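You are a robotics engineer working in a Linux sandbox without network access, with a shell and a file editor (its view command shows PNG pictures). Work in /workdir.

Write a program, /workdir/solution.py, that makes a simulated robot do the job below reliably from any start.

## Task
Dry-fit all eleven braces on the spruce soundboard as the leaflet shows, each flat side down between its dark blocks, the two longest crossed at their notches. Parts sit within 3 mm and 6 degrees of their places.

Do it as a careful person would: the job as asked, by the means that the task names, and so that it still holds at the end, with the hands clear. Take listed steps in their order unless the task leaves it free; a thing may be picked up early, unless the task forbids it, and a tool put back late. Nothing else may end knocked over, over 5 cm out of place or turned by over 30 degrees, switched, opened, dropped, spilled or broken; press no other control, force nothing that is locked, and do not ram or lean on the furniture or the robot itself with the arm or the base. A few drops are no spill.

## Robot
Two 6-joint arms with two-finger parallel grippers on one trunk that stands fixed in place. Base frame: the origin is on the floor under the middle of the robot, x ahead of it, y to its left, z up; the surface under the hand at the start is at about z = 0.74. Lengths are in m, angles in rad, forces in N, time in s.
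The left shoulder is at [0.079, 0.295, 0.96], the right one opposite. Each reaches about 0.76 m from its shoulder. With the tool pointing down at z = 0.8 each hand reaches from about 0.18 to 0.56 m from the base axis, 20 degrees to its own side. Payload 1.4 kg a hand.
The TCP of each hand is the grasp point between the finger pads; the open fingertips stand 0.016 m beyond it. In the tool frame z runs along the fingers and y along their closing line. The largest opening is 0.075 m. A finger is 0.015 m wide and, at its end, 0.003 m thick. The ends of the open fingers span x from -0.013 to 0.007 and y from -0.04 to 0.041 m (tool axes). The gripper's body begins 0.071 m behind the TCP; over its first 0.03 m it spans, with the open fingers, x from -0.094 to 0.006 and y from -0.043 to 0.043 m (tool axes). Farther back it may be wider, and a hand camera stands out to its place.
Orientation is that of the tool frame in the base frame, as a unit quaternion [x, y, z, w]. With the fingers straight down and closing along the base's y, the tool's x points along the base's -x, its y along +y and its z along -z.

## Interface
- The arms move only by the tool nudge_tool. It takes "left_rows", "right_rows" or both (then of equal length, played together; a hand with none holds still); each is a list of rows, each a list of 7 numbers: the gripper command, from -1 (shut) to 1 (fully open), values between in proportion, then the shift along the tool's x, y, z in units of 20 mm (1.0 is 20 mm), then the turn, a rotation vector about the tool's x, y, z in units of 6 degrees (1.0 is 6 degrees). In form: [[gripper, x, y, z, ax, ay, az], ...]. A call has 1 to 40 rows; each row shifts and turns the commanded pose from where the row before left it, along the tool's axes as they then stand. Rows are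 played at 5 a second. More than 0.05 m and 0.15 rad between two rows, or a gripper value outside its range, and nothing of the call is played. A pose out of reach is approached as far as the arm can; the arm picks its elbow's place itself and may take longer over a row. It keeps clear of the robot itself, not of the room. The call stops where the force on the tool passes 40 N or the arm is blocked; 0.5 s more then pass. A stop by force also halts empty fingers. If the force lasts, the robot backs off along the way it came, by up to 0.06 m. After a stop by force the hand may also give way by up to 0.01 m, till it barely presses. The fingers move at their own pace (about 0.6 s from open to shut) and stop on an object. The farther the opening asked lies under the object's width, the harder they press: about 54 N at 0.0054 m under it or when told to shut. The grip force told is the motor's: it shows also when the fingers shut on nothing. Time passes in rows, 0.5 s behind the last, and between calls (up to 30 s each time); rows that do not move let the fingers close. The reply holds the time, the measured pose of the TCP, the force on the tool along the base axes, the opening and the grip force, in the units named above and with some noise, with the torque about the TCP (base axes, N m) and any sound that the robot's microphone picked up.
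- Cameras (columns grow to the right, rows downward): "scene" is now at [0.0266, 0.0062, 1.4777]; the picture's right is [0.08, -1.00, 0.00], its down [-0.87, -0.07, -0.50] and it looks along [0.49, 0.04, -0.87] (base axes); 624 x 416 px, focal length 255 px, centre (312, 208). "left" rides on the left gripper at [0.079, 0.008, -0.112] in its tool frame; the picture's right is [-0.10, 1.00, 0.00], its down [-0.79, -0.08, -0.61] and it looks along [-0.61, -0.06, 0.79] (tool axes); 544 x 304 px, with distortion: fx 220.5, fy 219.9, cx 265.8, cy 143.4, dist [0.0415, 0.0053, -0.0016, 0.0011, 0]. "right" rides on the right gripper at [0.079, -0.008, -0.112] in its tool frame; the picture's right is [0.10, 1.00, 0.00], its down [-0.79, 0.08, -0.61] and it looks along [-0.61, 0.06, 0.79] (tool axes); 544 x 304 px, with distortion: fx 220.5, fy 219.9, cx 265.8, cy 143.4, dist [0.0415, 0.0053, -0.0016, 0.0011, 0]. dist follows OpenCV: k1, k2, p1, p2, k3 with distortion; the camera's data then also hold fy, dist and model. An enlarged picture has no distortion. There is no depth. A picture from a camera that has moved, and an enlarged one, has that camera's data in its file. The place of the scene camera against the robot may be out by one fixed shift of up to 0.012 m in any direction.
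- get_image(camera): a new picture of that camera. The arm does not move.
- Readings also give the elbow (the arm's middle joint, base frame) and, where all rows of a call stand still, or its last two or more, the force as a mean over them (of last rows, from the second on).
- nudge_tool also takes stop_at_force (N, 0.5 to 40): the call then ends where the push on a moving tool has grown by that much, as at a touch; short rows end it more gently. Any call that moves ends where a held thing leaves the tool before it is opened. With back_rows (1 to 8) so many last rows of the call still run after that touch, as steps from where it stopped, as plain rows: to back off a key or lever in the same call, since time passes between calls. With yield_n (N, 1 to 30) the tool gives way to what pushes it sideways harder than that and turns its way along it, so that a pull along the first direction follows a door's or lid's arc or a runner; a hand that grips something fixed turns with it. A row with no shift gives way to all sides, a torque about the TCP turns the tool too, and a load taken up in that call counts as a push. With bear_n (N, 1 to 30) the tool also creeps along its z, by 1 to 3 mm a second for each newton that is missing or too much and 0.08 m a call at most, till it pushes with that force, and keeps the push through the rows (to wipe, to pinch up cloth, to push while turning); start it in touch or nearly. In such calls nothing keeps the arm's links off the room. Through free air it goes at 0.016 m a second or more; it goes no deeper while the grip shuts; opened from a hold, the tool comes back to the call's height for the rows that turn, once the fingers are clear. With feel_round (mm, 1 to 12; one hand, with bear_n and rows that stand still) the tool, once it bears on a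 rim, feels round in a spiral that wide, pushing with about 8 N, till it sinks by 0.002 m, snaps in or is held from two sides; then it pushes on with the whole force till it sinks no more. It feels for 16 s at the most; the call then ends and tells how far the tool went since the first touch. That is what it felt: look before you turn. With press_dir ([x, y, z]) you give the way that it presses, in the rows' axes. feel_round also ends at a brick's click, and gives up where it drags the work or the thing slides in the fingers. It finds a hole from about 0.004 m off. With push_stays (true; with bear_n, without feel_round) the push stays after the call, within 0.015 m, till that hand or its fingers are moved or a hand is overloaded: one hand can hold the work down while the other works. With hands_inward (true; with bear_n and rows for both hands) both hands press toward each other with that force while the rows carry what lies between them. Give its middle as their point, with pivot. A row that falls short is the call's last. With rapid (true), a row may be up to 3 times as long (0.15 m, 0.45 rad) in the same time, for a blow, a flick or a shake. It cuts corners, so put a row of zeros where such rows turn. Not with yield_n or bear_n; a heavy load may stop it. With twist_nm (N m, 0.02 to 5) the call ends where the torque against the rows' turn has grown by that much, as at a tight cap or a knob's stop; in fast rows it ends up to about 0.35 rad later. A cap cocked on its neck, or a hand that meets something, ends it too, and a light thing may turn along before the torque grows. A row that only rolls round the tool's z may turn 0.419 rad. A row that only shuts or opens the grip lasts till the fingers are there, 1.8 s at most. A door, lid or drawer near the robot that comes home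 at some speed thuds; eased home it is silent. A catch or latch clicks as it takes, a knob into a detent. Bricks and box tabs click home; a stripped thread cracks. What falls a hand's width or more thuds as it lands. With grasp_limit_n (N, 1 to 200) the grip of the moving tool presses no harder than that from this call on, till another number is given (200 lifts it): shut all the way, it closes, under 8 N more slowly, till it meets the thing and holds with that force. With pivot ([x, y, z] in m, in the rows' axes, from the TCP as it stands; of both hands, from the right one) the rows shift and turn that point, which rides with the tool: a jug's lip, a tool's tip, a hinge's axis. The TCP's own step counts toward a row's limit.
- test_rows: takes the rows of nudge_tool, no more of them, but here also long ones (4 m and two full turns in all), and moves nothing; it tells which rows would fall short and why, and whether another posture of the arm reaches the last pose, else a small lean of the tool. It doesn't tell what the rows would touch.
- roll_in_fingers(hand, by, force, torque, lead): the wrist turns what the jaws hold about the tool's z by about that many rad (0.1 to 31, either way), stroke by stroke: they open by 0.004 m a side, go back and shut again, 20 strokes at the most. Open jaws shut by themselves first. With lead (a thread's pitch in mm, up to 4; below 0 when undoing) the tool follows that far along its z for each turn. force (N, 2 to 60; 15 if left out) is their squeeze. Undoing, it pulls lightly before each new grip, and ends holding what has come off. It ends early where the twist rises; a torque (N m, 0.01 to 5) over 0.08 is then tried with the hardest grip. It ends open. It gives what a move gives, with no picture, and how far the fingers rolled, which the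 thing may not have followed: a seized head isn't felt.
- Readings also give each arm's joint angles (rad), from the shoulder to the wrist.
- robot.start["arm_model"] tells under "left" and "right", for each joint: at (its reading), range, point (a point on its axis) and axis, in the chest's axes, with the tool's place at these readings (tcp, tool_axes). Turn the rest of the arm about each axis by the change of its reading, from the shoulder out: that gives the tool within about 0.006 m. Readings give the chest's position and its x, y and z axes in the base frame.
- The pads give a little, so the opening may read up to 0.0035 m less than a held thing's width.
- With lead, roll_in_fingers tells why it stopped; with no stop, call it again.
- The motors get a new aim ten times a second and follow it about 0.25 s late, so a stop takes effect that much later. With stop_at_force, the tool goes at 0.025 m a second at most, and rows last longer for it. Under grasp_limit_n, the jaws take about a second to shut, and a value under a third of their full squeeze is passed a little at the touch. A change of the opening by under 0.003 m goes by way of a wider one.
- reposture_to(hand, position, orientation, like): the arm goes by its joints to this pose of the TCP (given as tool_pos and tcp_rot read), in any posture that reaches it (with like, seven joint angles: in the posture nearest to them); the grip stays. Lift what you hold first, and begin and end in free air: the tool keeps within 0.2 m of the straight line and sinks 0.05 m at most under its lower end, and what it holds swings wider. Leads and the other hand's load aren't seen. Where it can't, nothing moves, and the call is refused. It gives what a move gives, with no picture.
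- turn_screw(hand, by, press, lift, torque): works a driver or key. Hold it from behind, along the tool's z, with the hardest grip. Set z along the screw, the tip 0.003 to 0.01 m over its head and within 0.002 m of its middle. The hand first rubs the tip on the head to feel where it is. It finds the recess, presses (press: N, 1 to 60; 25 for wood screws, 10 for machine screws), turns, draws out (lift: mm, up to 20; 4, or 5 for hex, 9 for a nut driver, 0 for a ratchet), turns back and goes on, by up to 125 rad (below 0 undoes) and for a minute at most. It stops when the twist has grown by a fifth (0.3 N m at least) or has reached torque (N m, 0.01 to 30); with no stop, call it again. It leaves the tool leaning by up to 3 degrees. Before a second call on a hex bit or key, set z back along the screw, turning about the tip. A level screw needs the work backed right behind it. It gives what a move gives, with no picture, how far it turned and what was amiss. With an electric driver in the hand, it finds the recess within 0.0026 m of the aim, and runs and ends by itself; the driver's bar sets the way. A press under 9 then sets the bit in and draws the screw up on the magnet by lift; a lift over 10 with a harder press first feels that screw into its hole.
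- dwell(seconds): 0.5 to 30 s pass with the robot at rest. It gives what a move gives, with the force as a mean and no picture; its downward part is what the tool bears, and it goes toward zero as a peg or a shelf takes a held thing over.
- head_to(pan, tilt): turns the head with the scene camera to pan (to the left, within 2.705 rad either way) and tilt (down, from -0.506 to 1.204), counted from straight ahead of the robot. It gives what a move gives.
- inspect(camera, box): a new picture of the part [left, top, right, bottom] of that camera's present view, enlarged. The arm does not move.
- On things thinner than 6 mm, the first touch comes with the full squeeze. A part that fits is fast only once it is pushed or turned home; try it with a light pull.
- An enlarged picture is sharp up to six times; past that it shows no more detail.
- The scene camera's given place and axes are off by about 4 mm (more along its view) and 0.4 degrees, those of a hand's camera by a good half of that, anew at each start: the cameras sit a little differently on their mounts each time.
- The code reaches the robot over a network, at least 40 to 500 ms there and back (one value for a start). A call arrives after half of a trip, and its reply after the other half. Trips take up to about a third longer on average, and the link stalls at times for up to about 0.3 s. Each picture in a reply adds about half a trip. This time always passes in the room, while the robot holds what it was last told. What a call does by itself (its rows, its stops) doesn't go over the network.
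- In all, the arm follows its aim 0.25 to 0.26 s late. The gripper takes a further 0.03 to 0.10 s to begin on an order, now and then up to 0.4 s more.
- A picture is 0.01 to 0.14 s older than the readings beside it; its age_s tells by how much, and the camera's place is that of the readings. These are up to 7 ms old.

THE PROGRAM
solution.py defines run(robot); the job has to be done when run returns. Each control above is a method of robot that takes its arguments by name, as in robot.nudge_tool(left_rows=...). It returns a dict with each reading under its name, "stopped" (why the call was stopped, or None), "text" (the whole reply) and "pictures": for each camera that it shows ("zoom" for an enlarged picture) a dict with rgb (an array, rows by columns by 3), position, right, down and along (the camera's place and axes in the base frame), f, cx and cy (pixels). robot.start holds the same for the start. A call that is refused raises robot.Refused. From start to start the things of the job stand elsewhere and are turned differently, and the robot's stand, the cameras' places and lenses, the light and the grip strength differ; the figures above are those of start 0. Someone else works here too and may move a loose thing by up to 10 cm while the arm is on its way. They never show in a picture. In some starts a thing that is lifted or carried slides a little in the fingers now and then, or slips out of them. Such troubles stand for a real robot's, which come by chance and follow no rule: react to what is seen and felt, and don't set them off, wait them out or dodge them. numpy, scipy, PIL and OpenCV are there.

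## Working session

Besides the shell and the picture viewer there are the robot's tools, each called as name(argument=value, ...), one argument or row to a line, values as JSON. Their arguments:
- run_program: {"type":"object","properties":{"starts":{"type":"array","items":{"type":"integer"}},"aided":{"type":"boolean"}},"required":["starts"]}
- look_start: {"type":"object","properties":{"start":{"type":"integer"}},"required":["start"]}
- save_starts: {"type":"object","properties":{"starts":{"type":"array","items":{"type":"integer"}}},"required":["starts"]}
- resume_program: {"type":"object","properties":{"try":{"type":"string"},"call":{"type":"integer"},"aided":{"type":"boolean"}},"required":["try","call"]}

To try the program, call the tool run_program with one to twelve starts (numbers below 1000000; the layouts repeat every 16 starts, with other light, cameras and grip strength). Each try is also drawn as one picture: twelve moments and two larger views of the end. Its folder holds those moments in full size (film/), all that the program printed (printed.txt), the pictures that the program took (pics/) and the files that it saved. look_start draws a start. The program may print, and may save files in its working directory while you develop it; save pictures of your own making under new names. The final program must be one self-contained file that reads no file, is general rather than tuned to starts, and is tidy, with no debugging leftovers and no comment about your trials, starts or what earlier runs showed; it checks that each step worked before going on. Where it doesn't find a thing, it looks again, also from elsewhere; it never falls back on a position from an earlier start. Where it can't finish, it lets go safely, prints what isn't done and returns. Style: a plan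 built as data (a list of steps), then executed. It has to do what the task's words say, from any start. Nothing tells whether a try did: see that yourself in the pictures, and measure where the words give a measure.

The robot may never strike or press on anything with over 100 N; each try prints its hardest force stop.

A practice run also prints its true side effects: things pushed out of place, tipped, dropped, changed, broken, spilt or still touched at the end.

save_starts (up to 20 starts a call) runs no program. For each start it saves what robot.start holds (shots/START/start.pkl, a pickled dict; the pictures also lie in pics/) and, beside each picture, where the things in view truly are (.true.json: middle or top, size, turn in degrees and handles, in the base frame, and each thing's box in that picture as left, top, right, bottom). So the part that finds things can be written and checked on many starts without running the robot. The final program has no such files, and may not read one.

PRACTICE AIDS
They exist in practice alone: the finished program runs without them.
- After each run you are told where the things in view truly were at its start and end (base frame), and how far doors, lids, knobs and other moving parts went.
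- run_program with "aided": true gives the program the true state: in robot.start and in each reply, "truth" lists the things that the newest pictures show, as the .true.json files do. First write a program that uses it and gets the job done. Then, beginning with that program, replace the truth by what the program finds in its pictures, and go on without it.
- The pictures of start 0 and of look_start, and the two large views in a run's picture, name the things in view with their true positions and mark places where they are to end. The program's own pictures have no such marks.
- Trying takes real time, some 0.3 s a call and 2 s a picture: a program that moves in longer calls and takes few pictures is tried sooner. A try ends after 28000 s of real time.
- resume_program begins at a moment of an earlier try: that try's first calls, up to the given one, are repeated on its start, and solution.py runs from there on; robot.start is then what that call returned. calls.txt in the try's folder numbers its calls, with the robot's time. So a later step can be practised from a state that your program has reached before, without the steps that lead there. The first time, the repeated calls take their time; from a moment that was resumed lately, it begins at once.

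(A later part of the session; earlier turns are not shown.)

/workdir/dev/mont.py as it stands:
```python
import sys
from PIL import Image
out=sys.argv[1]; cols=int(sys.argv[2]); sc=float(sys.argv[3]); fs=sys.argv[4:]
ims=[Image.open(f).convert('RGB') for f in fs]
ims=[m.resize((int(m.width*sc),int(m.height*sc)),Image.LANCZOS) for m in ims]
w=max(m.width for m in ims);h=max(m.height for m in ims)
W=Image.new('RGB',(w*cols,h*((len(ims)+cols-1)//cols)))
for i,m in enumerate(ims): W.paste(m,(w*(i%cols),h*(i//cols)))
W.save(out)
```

View /workdir/dev/a.png

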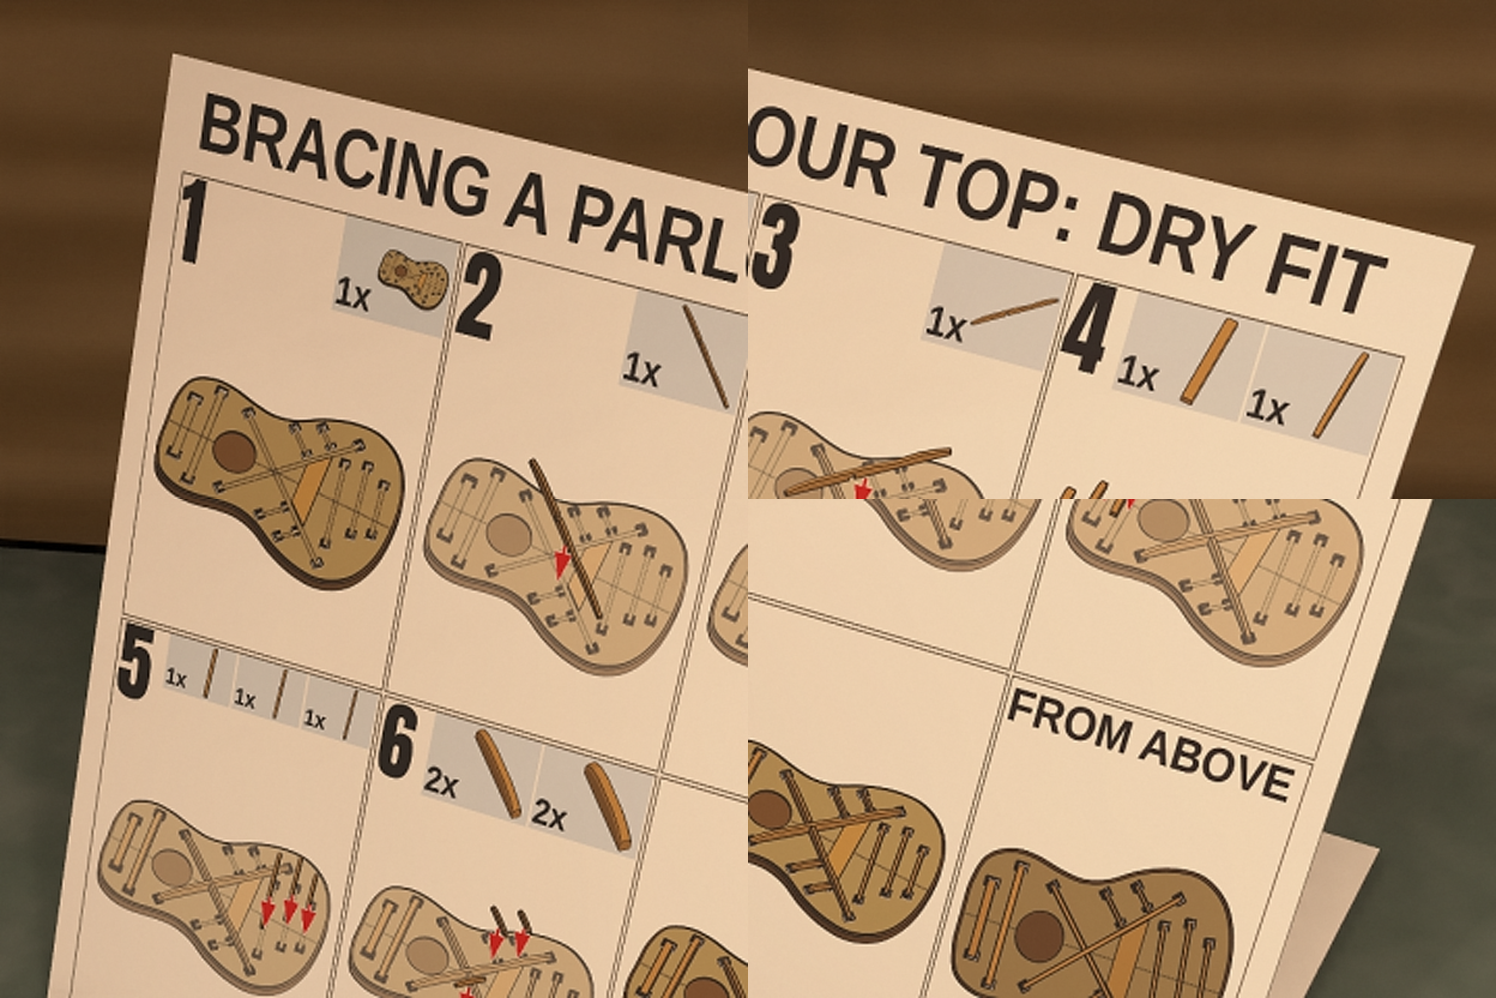

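View /workdir/dev/b.png

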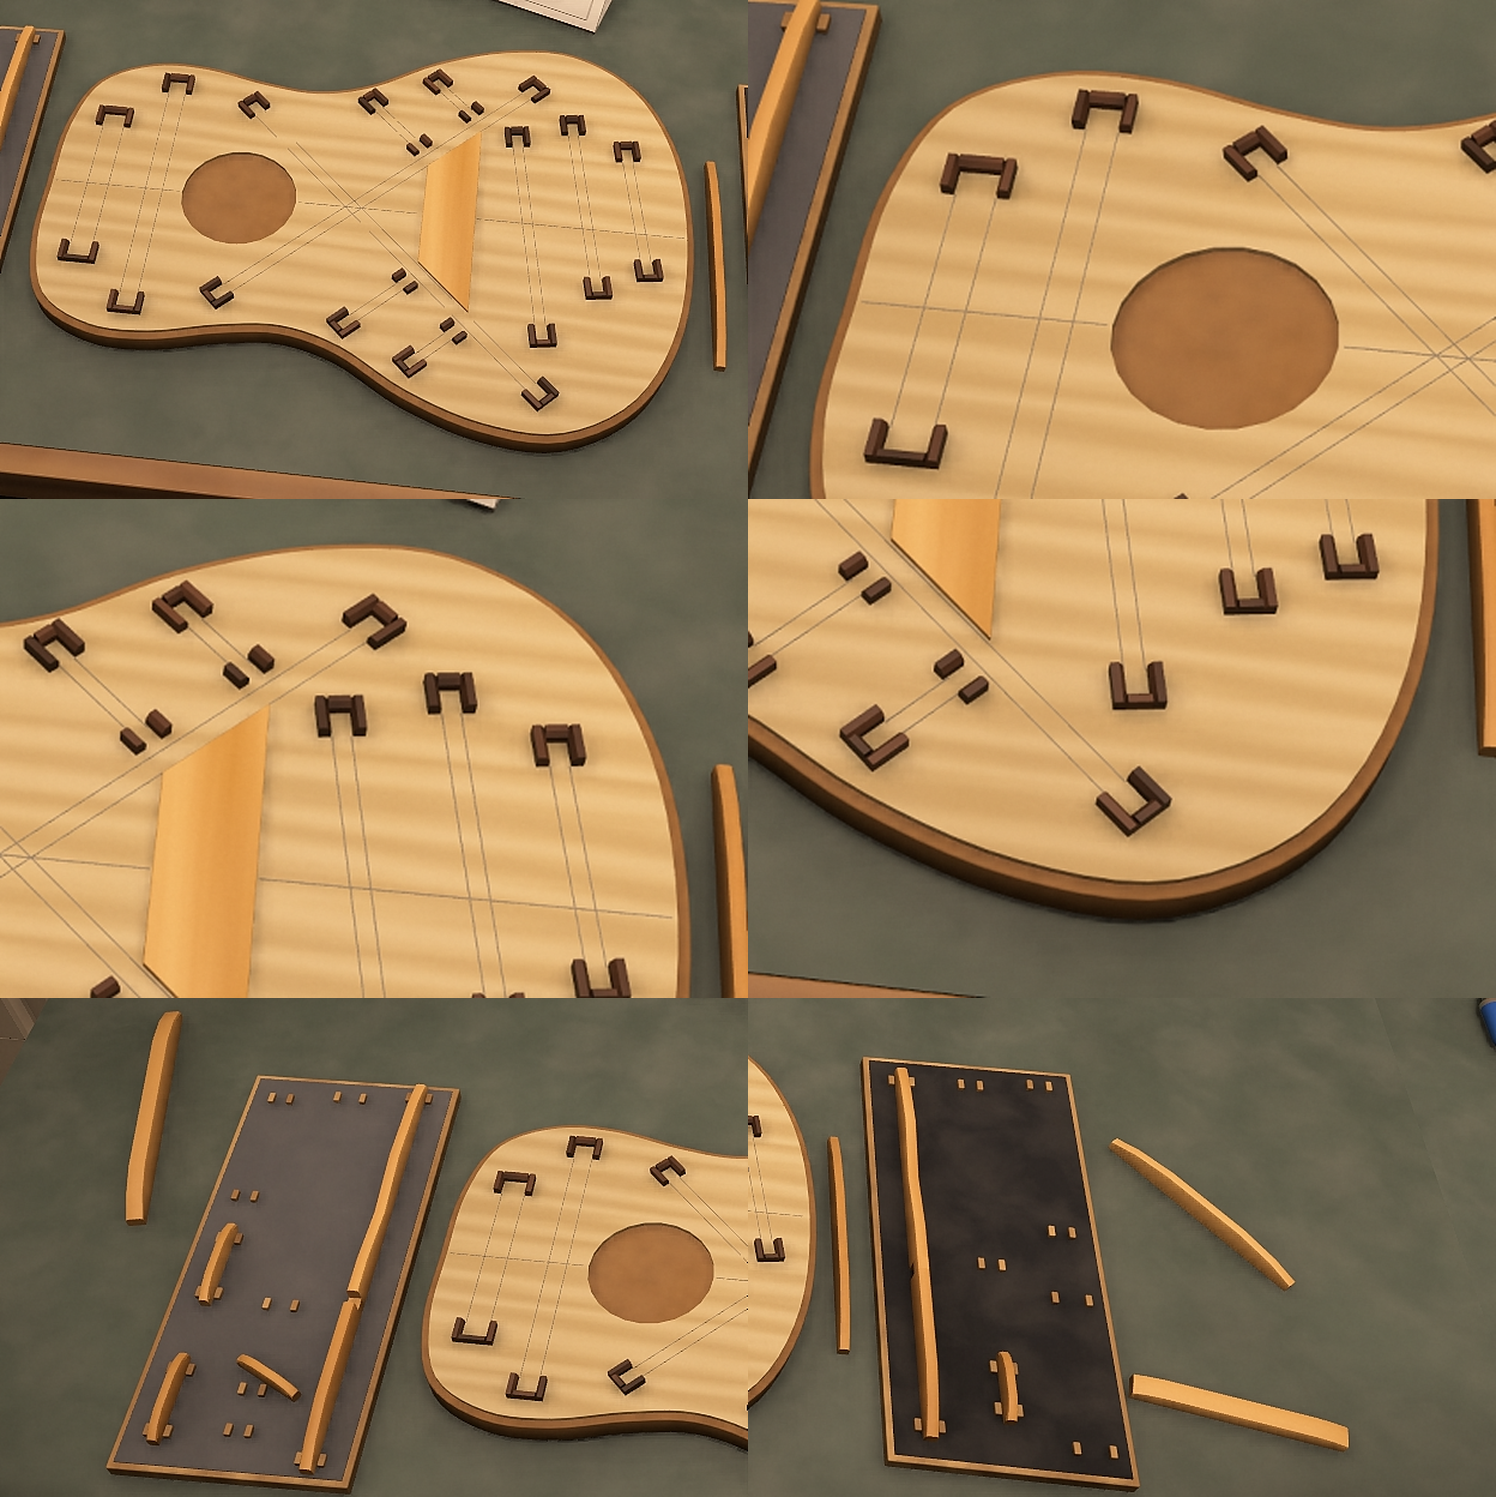

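```bash
cd /workdir && cat > solution.py <<'E'
import pickle,time,os,sys
import numpy as np
def run(robot):
    print([a for a in dir(robot) if not a.startswith('_')])
    def show(tag,r,t0):
        print(tag,'%.2f'%(time.time()-t0),r['time'],r['left_tool_pos'],r['left_tcp_rot'],r['left_ft_force'],r['left_finger_gap'],r['left_joint angles'],r['stopped'],list(r['pictures']))
    t0=time.time(); r=robot.nudge_tool(left_rows=[[1,0,0,0,0,0,0]]); show('zero',r,t0); print(r['text']); print(r.keys())
    t0=time.time(); r=robot.test_rows(left_rows=[[1,-10,-15,3,0,0,0],[1,-10,-15,3,0,0,0]]); print(r)
    t0=time.time(); r=robot.nudge_tool(left_rows=[[1,-1,-1.5,0.3,0,0,0]]*10); show('move',r,t0)
    for i in range(3):
        t0=time.time(); r=robot.nudge_tool(left_rows=[[1,0,0,0,0,0,0]]); show('zero',r,t0)
    for ax in (1,2,3):
      for sg in (1,-1):
        for i in range(8):
            row=[1,0,0,0,0,0,0]; row[ax]=0.05*sg
            t0=time.time(); r=robot.nudge_tool(left_rows=[row]); show('s%d %d'%(ax,sg),r,t0)
    t0=time.time(); r=robot.get_image(camera='left'); print(time.time()-t0,r['text'],r.keys())
    t0=time.time(); r=robot.inspect(camera='left',box=[136,40,408,192]); print(time.time()-t0,r['text'],r.keys(),{k:(v if k!='rgb' else v.shape) for k,v in r['pictures']['zoom'].items()})
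    t0=time.time(); r=robot.inspect(camera='left',box=[0,0,544,304]); print(time.time()-t0,r['text'],r.keys(),{k:(v if k!='rgb' else v.shape) for k,v in r['pictures']['zoom'].items()})
    t0=time.time(); r=robot.inspect(camera='left',box=[200,0,330,200]); print(time.time()-t0,r['text'],r.keys(),{k:(v if k!='rgb' else v.shape) for k,v in r['pictures']['zoom'].items()})
    t0=time.time(); r=robot.dwell(seconds=0.5); show('dwell',r,t0);print(r['text'])
    t0=time.time(); r=robot.reposture_to(hand='left',position=[0.45,0.1,0.85],orientation=[0,1,0,0]); show('rep',r,t0);print(r['text'])
    t0=time.time(); r=robot.nudge_tool(left_rows=[[-1,0,0,0,0,0,0]]); show('shut',r,t0)
    t0=time.time(); r=robot.get_image(camera='left')
    t0=time.time(); r=robot.head_to(pan=0,tilt=1.0); show('head',r,t0)
E
```

```text
(no output)
```

run_program(
  starts=[3],
  aided=true,
)

```text
start 3: the program ran to its end; ended at 47 s after 63 calls; force stops 0; side effects: none; picture: runs/004_start3/film.png
truly, at the start (base frame, m): long cross brace middle [0.546, 0.32, 0.758], turned 1.0 degrees; thick shoulder bar middle [0.664, 0.508, 0.748], turned -168.0 degrees; short finger brace middle [0.453, 0.358, 0.756], turned -118.0 degrees; short tone bar middle [0.406, 0.569, 0.746], turned -135.0 degrees; long finger brace middle [0.534, 0.416, 0.756], turned 1.0 degrees; long finger brace middle [0.432, 0.414, 0.756], turned 1.0 degrees; short cross brace middle [0.55, -0.239, 0.758], turned 0.0 degrees; long tone bar middle [0.55, -0.192, 0.747], turned 0.0 degrees; short finger brace middle [0.445, -0.287, 0.756], turned 0.0 degrees; medium tone bar middle [0.601, -0.432, 0.747], turned 42.0 degrees; flat neck graft middle [0.45, -0.428, 0.744], turned 80.0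 degrees; grey brace board middle [0.545, 0.368, 0.747], turned -89.0 degrees; black brace board middle [0.55, -0.287, 0.747], turned -90.0 degrees
truly, at the end (base frame, m): long cross brace middle [0.546, 0.32, 0.758], turned 1.0 degrees; thick shoulder bar middle [0.664, 0.508, 0.748], turned -168.0 degrees; short finger brace middle [0.453, 0.358, 0.756], turned -118.0 degrees; short tone bar middle [0.406, 0.569, 0.746], turned -135.0 degrees; short cross brace middle [0.55, -0.239, 0.758], turned 0.0 degrees; long tone bar middle [0.55, -0.192, 0.747], turned 0.0 degrees; short finger brace middle [0.445, -0.287, 0.756], turned 0.0 degrees; medium tone bar middle [0.601, -0.432, 0.747], turned 42.0 degrees; flat neck graft middle [0.45, -0.428, 0.744], turned 80.0 degrees; spruce soundboard middle [0.555, 0.05, 0.752], turned -90.0 degrees; grey brace board middle [0.545, 0.368, 0.747], turned -89.0 degrees; black brace board middle [0.55, -0.287, 0.747], turned -90.0 degrees
', '1.56 times; it has an f, cx and cy of its own', 'truth', 'pictures']) {'position': array([0.3777, 0.1805, 1.0143]), 'right': array([ 0.0933,  0.9956, -0.0059]), 'down': array([ 0.7816, -0.0696,  0.6198]), 'along': array([ 0.6168, -0.0624, -0.7847]), 'f': 343.1, 'cx': 273.3, 'cy': 219.0, 'age_s': 0.022, 'rgb': (307, 544, 3)}
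dwell 0.40 43.7 [0.4585, 0.1722, 0.9033] [-0.003, 1.0, -0.004, 0.005] [-2.5, -0.1, -0.5] 0.075 [0.279, 0.78, 0.0, 1.045, 1.304, 1.566, 0.283] None []
time: 43.7
left_tool_pos: [0.4585, 0.1722, 0.9033]
left_tcp_rot: [-0.003, 1.0, -0.004, 0.005]
left_ft_force: [-2.5, -0.1, -0.5]
left_mean force: [-2.73, 0.69, -0.67]
left_ft_torque: [-0.04, 0.02, -0.01]
left_finger_gap: 0.075
left_grasp_force: 0.0
left_joint angles: [0.279, 0.78, 0.0, 1.045, 1.304, 1.566, 0.283]
left_elbow: [0.258, 0.243, 1.1483]
right_tool_pos: [0.2702, -0.4549, 0.9609]
right_tcp_rot: [0.001, 1.0, -0.007, -0.008]
right_ft_force: [-0.9, 0.4, 0.0]
right_mean force: [0.21, 0.0, 0.11]
right_ft_torque: [0.02, 0.0, 0.02]
right_finger_gap: 0.075
right_grasp_force: 0.3
right_joint angles: [-0.536, 0.105, 0.0, 1.794, 1.248, 1.592, -0.534]
right_elbow: [0.1011, -0.3239, 1.2231]
chest position: [-0.0001, 0.0001, 0.96]
chest axes: [[1.0, 0.0, 0.0], [0.0, 1.0, 0.0], [0.0, 0.0, 1.0]]
head pan, tilt: [0.115, 1.011]
rep 0.49 44.5 [0.4469, 0.1013, 0.8532] [0.003, 1.0, -0.002, -0.005] [-2.2, 0.6, 0.6] 0.075 [0.431, 0.897, 0.0, 1.04, 1.213, 1.564, 0.424] None []
time: 44.5
left_tool_pos: [0.4469, 0.1013, 0.8532]
left_tcp_rot: [0.003, 1.0, -0.002, -0.005]
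left_ft_force: [-2.2, 0.6, 0.6]
left_ft_torque: [0.04, 0.06, -0.02]
left_finger_gap: 0.075
left_grasp_force: 0.1
left_joint angles: [0.431, 0.897, 0.0, 1.04, 1.213, 1.564, 0.424]
left_elbow: [0.2662, 0.2059, 1.125]
right_tool_pos: [0.2699, -0.4553, 0.961]
right_tcp_rot: [0.002, 1.0, -0.007, -0.008]
right_ft_force: [0.5, 0.7, 0.3]
right_ft_torque: [0.0, 0.01, 0.02]
right_finger_gap: 0.075
right_grasp_force: 0.0
right_joint angles: [-0.538, 0.105, 0.0, 1.794, 1.248, 1.592, -0.534]
right_elbow: [0.1011, -0.3239, 1.2231]
chest position: [-0.0001, 0.0001, 0.96]
chest axes: [[1.0, 0.0, 0.0], [0.0, 1.0, 0.0], [0.0, 0.0, 1.0]]
head pan, tilt: [0.115, 1.011]
shut 0.46 45.7 [0.4477, 0.1004, 0.8534] [0.004, 1.0, -0.003, -0.003] [-0.3, 0.7, -0.4] 0.0 [0.431, 0.897, 0.0, 1.04, 1.208, 1.564, 0.426] None []
head 0.47 46.9 [0.4477, 0.1004, 0.8533] [0.004, 1.0, -0.003, -0.003] [-1.1, 0.6, -0.5] 0.0 [0.431, 0.897, 0.0, 1.04, 1.208, 1.564, 0.426] None []
```

```bash
cd /workdir && grep -v '^right_\|^chest\|^head pan' runs/004_start3/printed.txt | head -75 | cut -c1-600 | sed 's/ None \[\]//' ; ls runs/004_start3/pics; P=runs/004_start3/pics; python3 dev/mont.py dev/a.png 2 1.4 $(ls $P/*.png | grep -v 000_)
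```

```text
['Refused', 'start']
zero 0.38 0.8 [0.2556, 0.4706, 0.9611] [-0.003, 1.0, 0.0, 0.002] [0.0, 0.1, -0.2] 0.075 [-0.621, 0.084, 0.0, 1.812, 1.241, 1.569, -0.614]
time: 0.8
left_tool_pos: [0.2556, 0.4706, 0.9611]
left_tcp_rot: [-0.003, 1.0, 0.0, 0.002]
left_ft_force: [0.0, 0.1, -0.2]
left_mean force: [-0.28, 0.04, -0.37]
left_ft_torque: [-0.03, 0.0, 0.0]
left_finger_gap: 0.075
left_grasp_force: 0.1
left_joint angles: [-0.621, 0.084, 0.0, 1.812, 1.241, 1.569, -0.614]
left_elbow: [0.0941, 0.3251, 1.223]
left joints allow a turn about the tool's z of: [1.396, -2.793]
dict_keys(['stopped', 'text', 'time', 'left_tool_pos', 'left_tcp_rot', 'left_ft_force', 'left_mean force', 'left_ft_torque', 'left_finger_gap', 'left_grasp_force', 'left_joint angles', 'left_elbow', 'right_tool_pos', 'right_tcp_rot', 'right_ft_force', 'right_mean force', 'right_ft_torque', 'right_finger_gap', 'right_grasp_force', 'right_joint angles', 'right_elbow', "left joints allow a turn about the tool's z of", 'chest position', 'chest axes', 'head pan, tilt', 'truth', 'pictures'])
{'stopped': None, 'text': 'left hand would fall short: row 2 (row 2: joint 4 at its end (1 is at the shoulder); short by 0.31 m and 0.0 rad; no clear posture reaches the last pose from here)', 'left hand would fall short': 'row 2 (row 2: joint 4 at its end (1 is at the shoulder); short by 0.31 m and 0.0 rad; no clear posture reaches the last pose from here)', 'truth': [{'name': 'long cross brace', 'centre': [0.546, 0.32, 0.758], 'size': [0.308, 0.008, 0.016], 'yaw': 1.0, 'tilt': 0, 'foot_top_z': [0.75, 0.766]}, {'name': 'thick shoulder bar', 'centre': [0.664, 0.508, 0.748], 'size': [0.196, 0.0
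move 1.16 3.4 [0.4549, 0.1733, 0.9044] [-0.001, 1.0, -0.005, 0.005] [-3.9, 1.3, -0.2] 0.075 [0.279, 0.757, 0.0, 1.08, 1.29, 1.564, 0.281]
zero 0.34 4.1 [0.4551, 0.173, 0.9044] [-0.001, 1.0, -0.005, 0.006] [-3.0, 0.3, -0.7] 0.075 [0.279, 0.757, 0.0, 1.08, 1.29, 1.564, 0.281]
zero 0.39 4.9 [0.4552, 0.173, 0.9044] [-0.001, 1.0, -0.005, 0.006] [-2.2, 0.5, -1.1] 0.075 [0.279, 0.757, 0.0, 1.08, 1.29, 1.564, 0.281]
zero 0.41 5.7 [0.4552, 0.173, 0.9044] [-0.001, 1.0, -0.005, 0.006] [-2.9, 1.1, -1.1] 0.075 [0.279, 0.757, 0.0, 1.08, 1.29, 1.564, 0.281]
s1 1 0.63 6.4 [0.4552, 0.173, 0.9044] [-0.001, 1.0, -0.005, 0.006] [-3.2, 1.5, -0.6] 0.075 [0.279, 0.757, 0.0, 1.08, 1.29, 1.564, 0.281]
s1 1 0.36 7.2 [0.4552, 0.1729, 0.9045] [-0.001, 1.0, -0.005, 0.006] [-2.8, 0.9, 0.7] 0.075 [0.279, 0.757, 0.0, 1.08, 1.29, 1.564, 0.281]
s1 1 0.38 8.0 [0.4551, 0.1728, 0.9045] [-0.001, 1.0, -0.005, 0.006] [-1.1, 0.8, -0.2] 0.075 [0.279, 0.757, 0.0, 1.08, 1.288, 1.564, 0.281]
s1 1 0.39 8.7 [0.4551, 0.1728, 0.9044] [-0.001, 1.0, -0.005, 0.007] [0.0, 0.7, 1.2] 0.075 [0.279, 0.756, 0.0, 1.082, 1.288, 1.564, 0.281]
s1 1 0.32 9.5 [0.4546, 0.1725, 0.9041] [-0.002, 1.0, -0.005, 0.006] [0.7, 0.3, 0.9] 0.075 [0.281, 0.756, 0.0, 1.086, 1.286, 1.564, 0.283]
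s1 1 0.32 10.2 [0.4545, 0.1724, 0.904] [-0.002, 1.0, -0.005, 0.006] [0.3, 0.1, 0.2] 0.075 [0.281, 0.756, 0.0, 1.086, 1.286, 1.564, 0.283]
s1 1 0.33 11.0 [0.452, 0.1728, 0.9021] [-0.002, 1.0, -0.003, 0.002] [3.3, -1.8, 1.4] 0.075 [0.281, 0.754, 0.0, 1.096, 1.286, 1.564, 0.284]
s1 1 0.51 11.8 [0.4492, 0.1736, 0.8996] [-0.002, 1.0, -0.003, -0.004] [2.2, -0.2, 0.5] 0.075 [0.281, 0.752, 0.0, 1.11, 1.285, 1.564, 0.284]
s1 -1 0.33 12.5 [0.4493, 0.1736, 0.8996] [-0.002, 1.0, -0.003, -0.004] [0.6, 0.1, 0.3] 0.075 [0.281, 0.754, 0.0, 1.108, 1.285, 1.564, 0.284]
s1 -1 0.35 13.3 [0.4494, 0.1734, 0.8996] [-0.002, 1.0, -0.002, -0.004] [-1.3, -0.2, -0.8] 0.075 [0.281, 0.756, 0.0, 1.107, 1.286, 1.564, 0.284]
s1 -1 0.34 14.0 [0.4502, 0.1731, 0.9001] [-0.002, 1.0, -0.003, -0.003] [-2.6, 0.3, -1.5] 0.075 [0.281, 0.756, 0.0, 1.101, 1.288, 1.564, 0.284]
s1 -1 0.32 14.8 [0.4521, 0.173, 0.9019] [-0.002, 1.0, -0.003, 0.001] [-4.4, 1.0, -1.6] 0.075 [0.281, 0.757, 0.0, 1.093, 1.288, 1.564, 0.284]
s1 -1 0.31 15.6 [0.4541, 0.1722, 0.9039] [-0.002, 1.0, -0.004, 0.005] [-3.1, 0.9, -0.1] 0.075 [0.281, 0.757, 0.0, 1.08, 1.292, 1.564, 0.284]
s1 -1 0.35 16.4 [0.4561, 0.1724, 0.9047] [-0.003, 1.0, -0.005, 0.006] [-0.2, 0.1, -0.1] 0.075 [0.279, 0.764, 0.0, 1.068, 1.295, 1.564, 0.284]
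s1 -1 0.53 17.2 [0.4564, 0.1718, 0.9041] [-0.003, 1.0, -0.004, 0.005] [-2.9, 0.4, -0.5] 0.075 [0.281, 0.768, 0.0, 1.063, 1.299, 1.564, 0.284]
s1 -1 0.39 17.9 [0.4581, 0.1713, 0.9037] [-0.003, 1.0, -0.005, 0.005] [-3.1, 0.5, -0.7] 0.075 [0.281, 0.777, 0.0, 1.049, 1.302, 1.564, 0.286]
s2 1 0.32 18.7 [0.4583, 0.1717, 0.9037] [-0.003, 1.0, -0.005, 0.006] [-2.0, 0.2, -0.6] 0.075 [0.279, 0.777, 0.0, 1.051, 1.302, 1.564, 0.284]
s2 1 0.31 19.4 [0.4588, 0.1728, 0.904] [-0.003, 1.0, -0.005, 0.006] [3.0, -0.8, 0.1] 0.075 [0.278, 0.775, 0.0, 1.052, 1.3, 1.564, 0.284]
s2 1 0.32 20.2 [0.4586, 0.1726, 0.9038] [-0.003, 1.0, -0.005, 0.006] [-1.2, -0.1, 0.2] 0.075 [0.278, 0.777, 0.0, 1.051, 1.3, 1.564, 0.284]
s2 1 0.34 21.0 [0.4586, 0.1729, 0.9038] [-0.004, 1.0, -0.005, 0.006] [0.7, -1.1, 0.6] 0.075 [0.278, 0.775, 0.0, 1.052, 1.3, 1.564, 0.284]
s2 1 0.32 21.7 [0.4586, 0.173, 0.9037] [-0.004, 1.0, -0.005, 0.006] [0.1, -0.4, 0.2] 0.075 [0.276, 0.775, 0.0, 1.052, 1.3, 1.566, 0.284]
s2 1 0.52 22.5 [0.4584, 0.1737, 0.9036] [-0.004, 1.0, -0.004, 0.005] [1.5, -0.7, 0.4] 0.075 [0.276, 0.775, 0.0, 1.054, 1.299, 1.566, 0.284]
s2 1 0.33 23.2 [0.4588, 0.1745, 0.9033] [-0.005, 1.0, -0.004, 0.005] [0.6, 0.2, 0.6] 0.075 [0.274, 0.775, 0.0, 1.054, 1.3, 1.566, 0.283]
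s2 1 0.32 24.0 [0.459, 0.1757, 0.9035] [-0.005, 1.0, -0.004, 0.005] [0.1, 0.1, 0.2] 0.075 [0.271, 0.775, 0.0, 1.054, 1.3, 1.566, 0.281]
s2 -1 0.37 24.9 [0.4589, 0.1757, 0.9035] [-0.005, 1.0, -0.004, 0.005] [1.5, -1.4, -0.2] 0.075 [0.271, 0.775, 0.0, 1.056, 1.299, 1.566, 0.281]
s2 -1 0.33 25.6 [0.4588, 0.1756, 0.9034] [-0.005, 1.0, -0.004, 0.005] [0.9, -1.0, 0.0] 0.075 [0.271, 0.775, 0.0, 1.054, 1.3, 1.566, 0.281]
s2 -1 0.33 26.4 [0.4587, 0.1752, 0.9034] [-0.004, 1.0, -0.004, 0.005] [0.5, 0.3, 0.2] 0.075 [0.272, 0.775, 0.0, 1.054, 1.3, 1.566, 0.281]
s2 -1 0.52 27.1 [0.4584, 0.1746, 0.9031] [-0.004, 1.0, -0.004, 0.005] [-0.1, 0.0, 0.0] 0.075 [0.274, 0.775, 0.0, 1.054, 1.3, 1.566, 0.281]
s2 -1 0.50 27.9 [0.4583, 0.1743, 0.9031] [-0.004, 1.0, -0.004, 0.005] [-1.1, -0.8, -0.4] 0.075 [0.274, 0.775, 0.0, 1.054, 1.3, 1.566, 0.281]
s2 -1 0.32 28.7 [0.4582, 0.1737, 0.9033] [-0.004, 1.0, -0.004, 0.005] [-0.2, 1.3, 0.6] 0.075 [0.276, 0.775, 0.0, 1.054, 1.3, 1.566, 0.281]
s2 -1 0.35 29.4 [0.458, 0.1732, 0.9033] [-0.003, 1.0, -0.004, 0.004] [-1.2, 1.2, -0.3] 0.075 [0.278, 0.777, 0.0, 1.052, 1.3, 1.566, 0.283]
s2 -1 0.32 30.2 [0.458, 0.1732, 0.9033] [-0.003, 1.0, -0.004, 0.005] [-1.7, 0.6, -0.3] 0.075 [0.278, 0.777, 0.0, 1.052, 1.3, 1.566, 0.283]
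s3 1 0.36 30.9 [0.458, 0.1732, 0.903] [-0.003, 1.0, -0.004, 0.005] [-1.3, 0.4, 0.0] 0.075 [0.278, 0.777, 0.0, 1.052, 1.3, 1.566, 0.283]
s3 1 0.35 31.7 [0.4579, 0.1729, 0.9029] [-0.003, 1.0, -0.004, 0.005] [-1.7, 0.5, -0.5] 0.075 [0.278, 0.775, 0.0, 1.054, 1.3, 1.566, 0.283]
s3 1 0.35 32.5 [0.458, 0.1729, 0.9029] [-0.003, 1.0, -0.004, 0.004] [-1.5, 0.9, -1.1] 0.075 [0.278, 0.777, 0.0, 1.052, 1.3, 1.566, 0.283]
s3 1 0.55 33.2 [0.458, 0.1728, 0.9029] [-0.003, 1.0, -0.004, 0.004] [-1.4, -0.1, 0.2] 0.075 [0.278, 0.777, 0.0, 1.052, 1.3, 1.566, 0.283]
s3 1 0.36 34.0 [0.4581, 0.1728, 0.9027] [-0.003, 1.0, -0.004, 0.005] [-1.4, 1.2, 1.0] 0.075 [0.278, 0.777, 0.0, 1.054, 1.3, 1.566, 0.283]
s3 1 0.32 34.7 [0.4588, 0.1727, 0.9028] [-0.003, 1.0, -0.005, 0.006] [-0.1, -0.7, 0.6] 0.075 [0.278, 0.775, 0.0, 1.054, 1.297, 1.566, 0.283]
s3 1 0.33 35.5 [0.4589, 0.1725, 0.9018] [-0.003, 1.0, -0.005, 0.006] [0.3, -0.5, -0.8] 0.075 [0.278, 0.778, 0.0, 1.054, 1.295, 1.566, 0.283]
s3 1 0.43 36.3 [0.4587, 0.1724, 0.9009] [-0.003, 1.0, -0.004, 0.006] [0.4, 0.2, 0.7] 0.075 [0.278, 0.777, 0.0, 1.061, 1.29, 1.566, 0.283]
s3 -1 0.34 37.0 [0.4586, 0.1723, 0.9011] [-0.003, 1.0, -0.004, 0.006] [1.0, 0.2, 1.0] 0.075 [0.278, 0.777, 0.0, 1.061, 1.29, 1.566, 0.283]
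s3 -1 0.33 37.8 [0.4586, 0.1721, 0.9008] [-0.003, 1.0, -0.004, 0.005] [-2.5, 2.2, 0.0] 0.075 [0.279, 0.778, 0.0, 1.059, 1.292, 1.566, 0.283]
s3 -1 0.57 38.5 [0.4587, 0.172, 0.9009] [-0.003, 1.0, -0.004, 0.005] [-1.9, 1.5, 1.5] 0.075 [0.279, 0.778, 0.0, 1.059, 1.292, 1.566, 0.283]
s3 -1 0.32 39.3 [0.4586, 0.172, 0.9009] [-0.003, 1.0, -0.004, 0.005] [-0.2, 0.8, 0.9] 0.075 [0.279, 0.778, 0.0, 1.059, 1.292, 1.566, 0.283]
s3 -1 0.33 40.0 [0.4586, 0.1719, 0.901] [-0.002, 1.0, -0.004, 0.005] [-1.4, 1.3, 0.4] 0.075 [0.279, 0.778, 0.0, 1.059, 1.292, 1.566, 0.283]
s3 -1 0.32 40.8 [0.4583, 0.1726, 0.901] [-0.003, 1.0, -0.004, 0.004] [-4.3, 1.6, -1.3] 0.075 [0.278, 0.778, 0.0, 1.058, 1.295, 1.566, 0.283]
s3 -1 0.33 41.6 [0.4577, 0.1723, 0.9011] [-0.003, 1.0, -0.004, 0.004] [-1.7, 0.4, -0.5] 0.075 [0.279, 0.778, 0.0, 1.058, 1.295, 1.566, 0.283]
s3 -1 0.33 42.3 [0.4584, 0.1723, 0.9032] [-0.003, 1.0, -0.004, 0.004] [-3.6, 1.2, -0.2] 0.075 [0.279, 0.78, 0.0, 1.047, 1.304, 1.566, 0.283]
0.6857881546020508 taken dict_keys(['stopped', 'text', 'taken', 'truth', 'pictures'])
0.3613123893737793 2.03 times; it has an f, cx and cy of its own dict_keys(['stopped', 'text', '2.03 times; it has an f, cx and cy of its own', 'truth', 'pictures']) {'position': array([0.3777, 0.1805, 1.0143]), 'right': array([ 0.0933,  0.9956, -0.0059]), 'down': array([ 0.7816, -0.0696,  0.6198]), 'along': array([ 0.6167, -0.0624, -0.7848]), 'f': 448.0, 'cx': 260.4, 'cy': 208.1, 'age_s': 0.038, 'rgb': (307, 544, 3)}
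0.3324697017669678 1.03 times; it has an f, cx and cy of its own dict_keys(['stopped', 'text', '1.03 times; it has an f, cx and cy of its own', 'truth', 'pictures']) {'position': array([0.3777, 0.1805, 1.0143]), 'right': array([ 0.0933,  0.9956, -0.0059]), 'down': array([ 0.7816, -0.0696,  0.6198]), 'along': array([ 0.6168, -0.0624, -0.7847]), 'f': 226.7, 'cx': 267.5, 'cy': 144.7, 'age_s': 0.041, 'rgb': (307, 544, 3)}
0.331636905670166 1.56 times; it has an f, cx and cy of its own dict_keys(['stopped', 'text', '1.56 times; it has an f, cx and cy of its own', 'truth', 'pictures']) {'position': array([0.3777, 0.1805, 1.0143]), 'right': array([ 0.0933,  0.9956, -0.0059]), 'down': array([ 0.7816, -0.0696,  0.6198]), 'along': array([ 0.6168, -0.0624, -0.7847]), 'f': 343.1, 'cx': 273.3, 'cy': 219.0, 'age_s': 0.022, 'rgb': (307, 544, 3)}
dwell 0.40 43.7 [0.4585, 0.1722, 0.9033] [-0.003, 1.0, -0.004, 0.005] [-2.5, -0.1, -0.5] 0.075 [0.279, 0.78, 0.0, 1.045, 1.304, 1.566, 0.283]
time: 43.7
left_tool_pos: [0.4585, 0.1722, 0.9033]
left_tcp_rot: [-0.003, 1.0, -0.004, 0.005]
000_left.json
000_left.png
000_right.json
000_right.png
000_scene.json
000_scene.png
062_left.json
062_left.png
063_zoom.json
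063_zoom.png
064_zoom.json
064_zoom.png
065_zoom.json
065_zoom.png
070_left.json
070_left.png
```

View /workdir/dev/a.png

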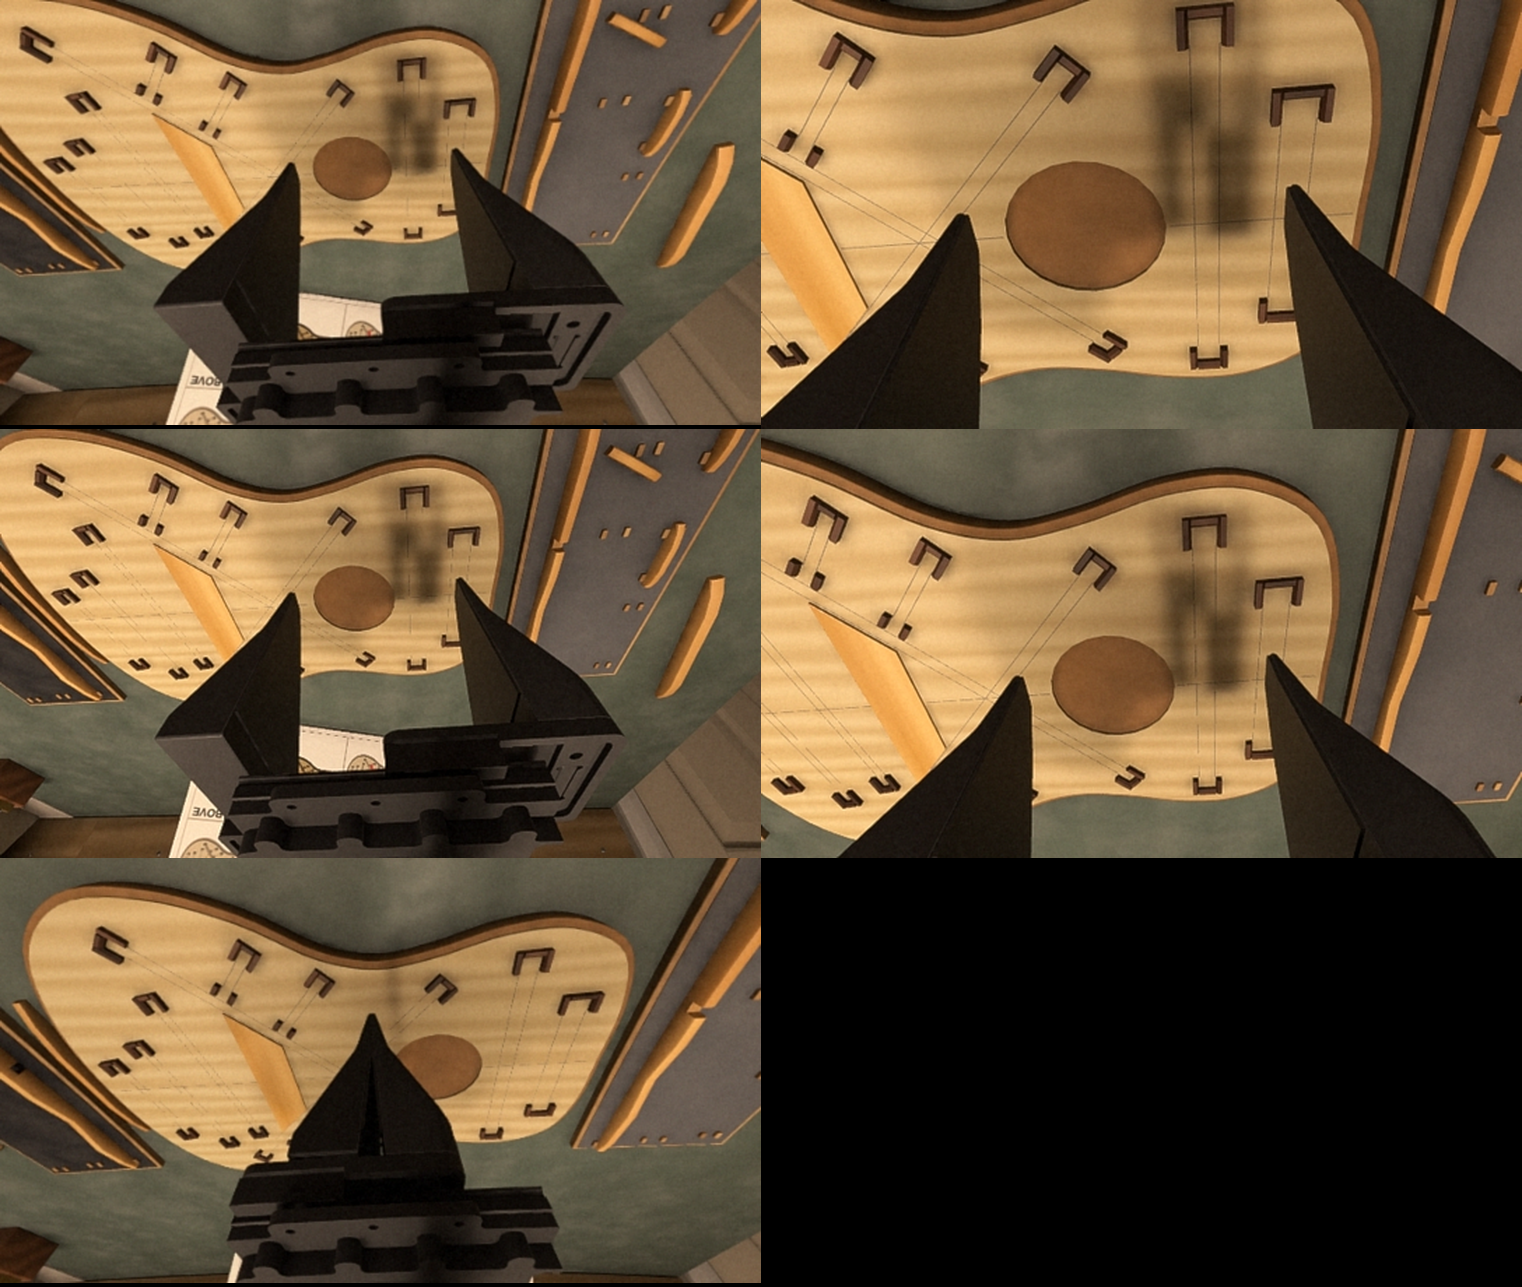

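```bash
cd /workdir && python3 - <<'E'
import pickle,numpy as np,re
from scipy.spatial.transform import Rotation as Rot
np.set_printoptions(precision=4,suppress=True,linewidth=150)
def chain(m,q):
    R=np.eye(3);t=np.zeros(3);P=[];A=[]
    for i in range(7):
        a=np.array(m['axis'][i]);p=np.array(m['point'][i])
        P.append(R@p+t);A.append(R@a)
        if np.linalg.norm(a)<.5: continue
        r=Rot.from_rotvec(a/np.linalg.norm(a)*(q[i]-m['at'][i])).as_matrix()
        t=t+R@(p-r@p);R=R@r
    return np.array(P),np.array(A),R@np.array(m['tcp'])+t,R@np.array(m['tool_axes']).T
for s in (0,3):
  d=pickle.load(open(f'shots/{s}/start.pkl','rb'))
  for h in('left','right'):
    m=d['arm_model'][h]
    P,A,p,R=chain(m,[0,0,0,np.pi/2,np.pi/2,np.pi/2,0])
    print(s,h);print(np.c_[P,A][[0,1,3,4,5,6]]);print(p,R.ravel())
    print(Rot.from_quat(d[h+'_tcp_rot']).as_matrix().ravel(),np.array(m['tool_axes']).ravel())
m=d['arm_model']['left']
for q,p in [([0.279, 0.78, 0.0, 1.045, 1.304, 1.566, 0.283],[0.4585, 0.1722, 0.9033]),([0.431, 0.897, 0.0, 1.04, 1.213, 1.564, 0.424],[0.4469, 0.1013, 0.8532])]:
    print(chain(m,q)[2]+[0,0,.96]-p)
for s in range(6):
  d=pickle.load(open(f'shots/{s}/start.pkl','rb'))
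  for h in('left','right'):
    m=d['arm_model'][h];c=d['pictures'][h];R=np.array(m['tool_axes']).T
    print(h,R.T@(c['position']-d[h+'_tool_pos']),R.T@c['right'],R.T@c['down'],R.T@c['along'],c['f'],c['cx'],c['cy'])
E
```

```text
0 left
[[ 0.06    0.3    -0.0409  0.      0.     -1.    ]
 [ 0.08    0.2999 -0.      0.      1.      0.    ]
 [ 0.08    0.3     0.264   0.      1.      0.    ]
 [ 0.3251  0.3     0.324   0.      1.      0.    ]
 [ 0.3646  0.3     0.25    1.     -0.     -0.    ]
 [ 0.325   0.3     0.2147  0.     -0.0001  1.    ]]
[0.281  0.3    0.0837] [-1.      0.     -0.      0.      1.      0.0001  0.0001  0.     -1.    ]
[-1.      0.0021  0.008   0.0019  0.9999 -0.014  -0.008  -0.014  -0.9999] [-1.      0.0018 -0.0084  0.0019  0.9999 -0.0136  0.0084 -0.0136 -0.9999]
0 right
[[ 0.06   -0.3    -0.0409  0.      0.      1.    ]
 [ 0.08   -0.3     0.     -0.      1.      0.    ]
 [ 0.08   -0.3     0.264  -0.      1.     -0.    ]
 [ 0.325  -0.3     0.324  -0.      1.     -0.    ]
 [ 0.3645 -0.3     0.25   -1.      0.      0.    ]
 [ 0.325  -0.3     0.2147  0.      0.0001 -1.    ]]
[ 0.2811 -0.3     0.0837] [-1.      0.0001  0.      0.0001  1.      0.0001 -0.      0.     -1.    ]
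[-0.9998 -0.004   0.018  -0.004   1.      0.002  -0.018   0.002  -0.9998] [-0.9998 -0.0033 -0.0185 -0.0033  1.      0.0016  0.0185  0.0017 -0.9998]
3 left
[[ 0.06    0.3    -0.0409  0.      0.     -1.    ]
 [ 0.08    0.2999  0.      0.      1.      0.    ]
 [ 0.0801  0.3     0.264   0.      1.     -0.    ]
 [ 0.325   0.3     0.324   0.      1.      0.    ]
 [ 0.3645  0.3     0.25    1.     -0.      0.    ]
 [ 0.325   0.2999  0.2147  0.     -0.0001  1.    ]]
[0.281  0.3    0.0837] [-1.      0.0001 -0.      0.0001  1.      0.0001  0.      0.0001 -1.    ]
[-1.    -0.006  0.004 -0.006  1.     0.    -0.004 -0.    -1.   ] [-1.     -0.0071 -0.0042 -0.0071  1.      0.0001  0.0042  0.0001 -1.    ]
3 right
[[ 0.06   -0.3    -0.0409  0.      0.      1.    ]
 [ 0.08   -0.3     0.     -0.0001  1.      0.    ]
 [ 0.08   -0.3     0.264  -0.0001  1.     -0.    ]
 [ 0.325  -0.2999  0.324  -0.0001  1.     -0.    ]
 [ 0.3645 -0.3     0.2499 -1.     -0.0001  0.    ]
 [ 0.325  -0.2999  0.2147 -0.      0.     -1.    ]]
[ 0.281  -0.3     0.0837] [-1.     -0.0001 -0.     -0.0001  1.      0.      0.0001 -0.     -1.    ]
[-0.9999  0.0019 -0.016   0.0021  0.9999 -0.014   0.016  -0.014  -0.9998] [-0.9999  0.0026  0.0153  0.0024  0.9999 -0.0145 -0.0153 -0.0144 -0.9998]
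[ 0.0003 -0.0001  0.    ]
[-0.0003 -0.0003 -0.0001]
left [ 0.0794  0.0083 -0.1116] [-0.0992  0.9951  0.0009] [-0.7879 -0.078  -0.6109] [-0.6078 -0.0613  0.7918] 220.5 265.8 143.4
right [ 0.0803 -0.008  -0.1129] [0.0955 0.9954 0.0006] [-0.788  0.076 -0.611] [-0.6081  0.058   0.7917] 220.5 265.8 143.4
left [ 0.0791  0.0074 -0.1121] [-0.0981  0.9953  0.0019] [-0.7871 -0.0764 -0.6121] [-0.609  -0.0616  0.7908] 220.5 265.8 143.4
right [ 0.0796 -0.007  -0.1124] [0.097  0.9953 0.0017] [-0.7872  0.0778 -0.6116] [-0.609   0.0579  0.7911] 220.5 265.8 143.4
left [ 0.0802  0.0081 -0.1113] [-0.0991  0.9951  0.0009] [-0.7865 -0.0778 -0.6126] [-0.6095 -0.0614  0.7904] 220.5 265.8 143.4
right [ 0.0795 -0.008  -0.1124] [0.0962 0.9953 0.0011] [-0.7867  0.0767 -0.6127] [-0.6098  0.0579  0.7904] 220.5 265.8 143.4
left [ 0.0798  0.008  -0.1116] [-0.0978  0.9953 -0.0016] [-0.787  -0.0783 -0.6121] [-0.6093 -0.0587  0.7908] 220.5 265.8 143.4
right [ 0.0791 -0.0078 -0.1124] [ 0.0972  0.9953 -0.0017] [-0.7872  0.0758 -0.612 ] [-0.6091  0.0608  0.7909] 220.5 265.8 143.4
left [ 0.0786  0.008  -0.1116] [-0.0978  0.9953  0.0001] [-0.7877 -0.0774 -0.6114] [-0.6084 -0.0598  0.7914] 220.5 265.8 143.4
right [ 0.0801 -0.0076 -0.1125] [0.0978 0.9953 0.0003] [-0.7876  0.0775 -0.6113] [-0.6084  0.0597  0.7913] 220.5 265.8 143.4
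left [ 0.0797  0.0083 -0.1116] [-0.0973  0.9953 -0.0011] [-0.7869 -0.0776 -0.6122] [-0.6094 -0.0587  0.7907] 220.5 265.8 143.4
right [ 0.0798 -0.0083 -0.1124] [ 0.0979  0.9952 -0.0011] [-0.7868  0.0767 -0.6125] [-0.6094  0.061   0.7905] 220.5 265.8 143.4
```

```bash
cd /workdir && python3 - <<'E'
import pickle,numpy as np,cv2
Z=pickle.load(open('runs/003_start3/z.pkl','rb'))
p=Z[5]['pictures']['zoom']
s=3000
U,V=np.meshgrid(np.arange(-.24,.24,1/s),np.arange(.18,-.18,-1/s))
P=np.stack([.555+V,.05-U,0*U+.761],-1)-p['position']
z=P@p['along'];u=p['cx']+p['f']*(P@p['right'])/z;v=p['cy']+p['f']*(P@p['down'])/z
im=cv2.remap(p['rgb'],(u-.5).astype('f4'),(v-.5).astype('f4'),cv2.INTER_CUBIC)
for k in np.arange(-.2,.21,.05):
    x=int((k+.24)*s);cv2.line(im,(x,0),(x,2000),(0,0,255),1);cv2.putText(im,'%.2f'%k,(x,15),0,.5,(255,255,255))
    y=int((.18-k)*s);cv2.line(im,(0,y),(2000,y),(0,0,255),1);cv2.putText(im,'%.2f'%k,(0,y),0,.5,(255,255,255))
cv2.imwrite('dev/a.png',im[...,::-1])
E
```

```text
(no output)
```

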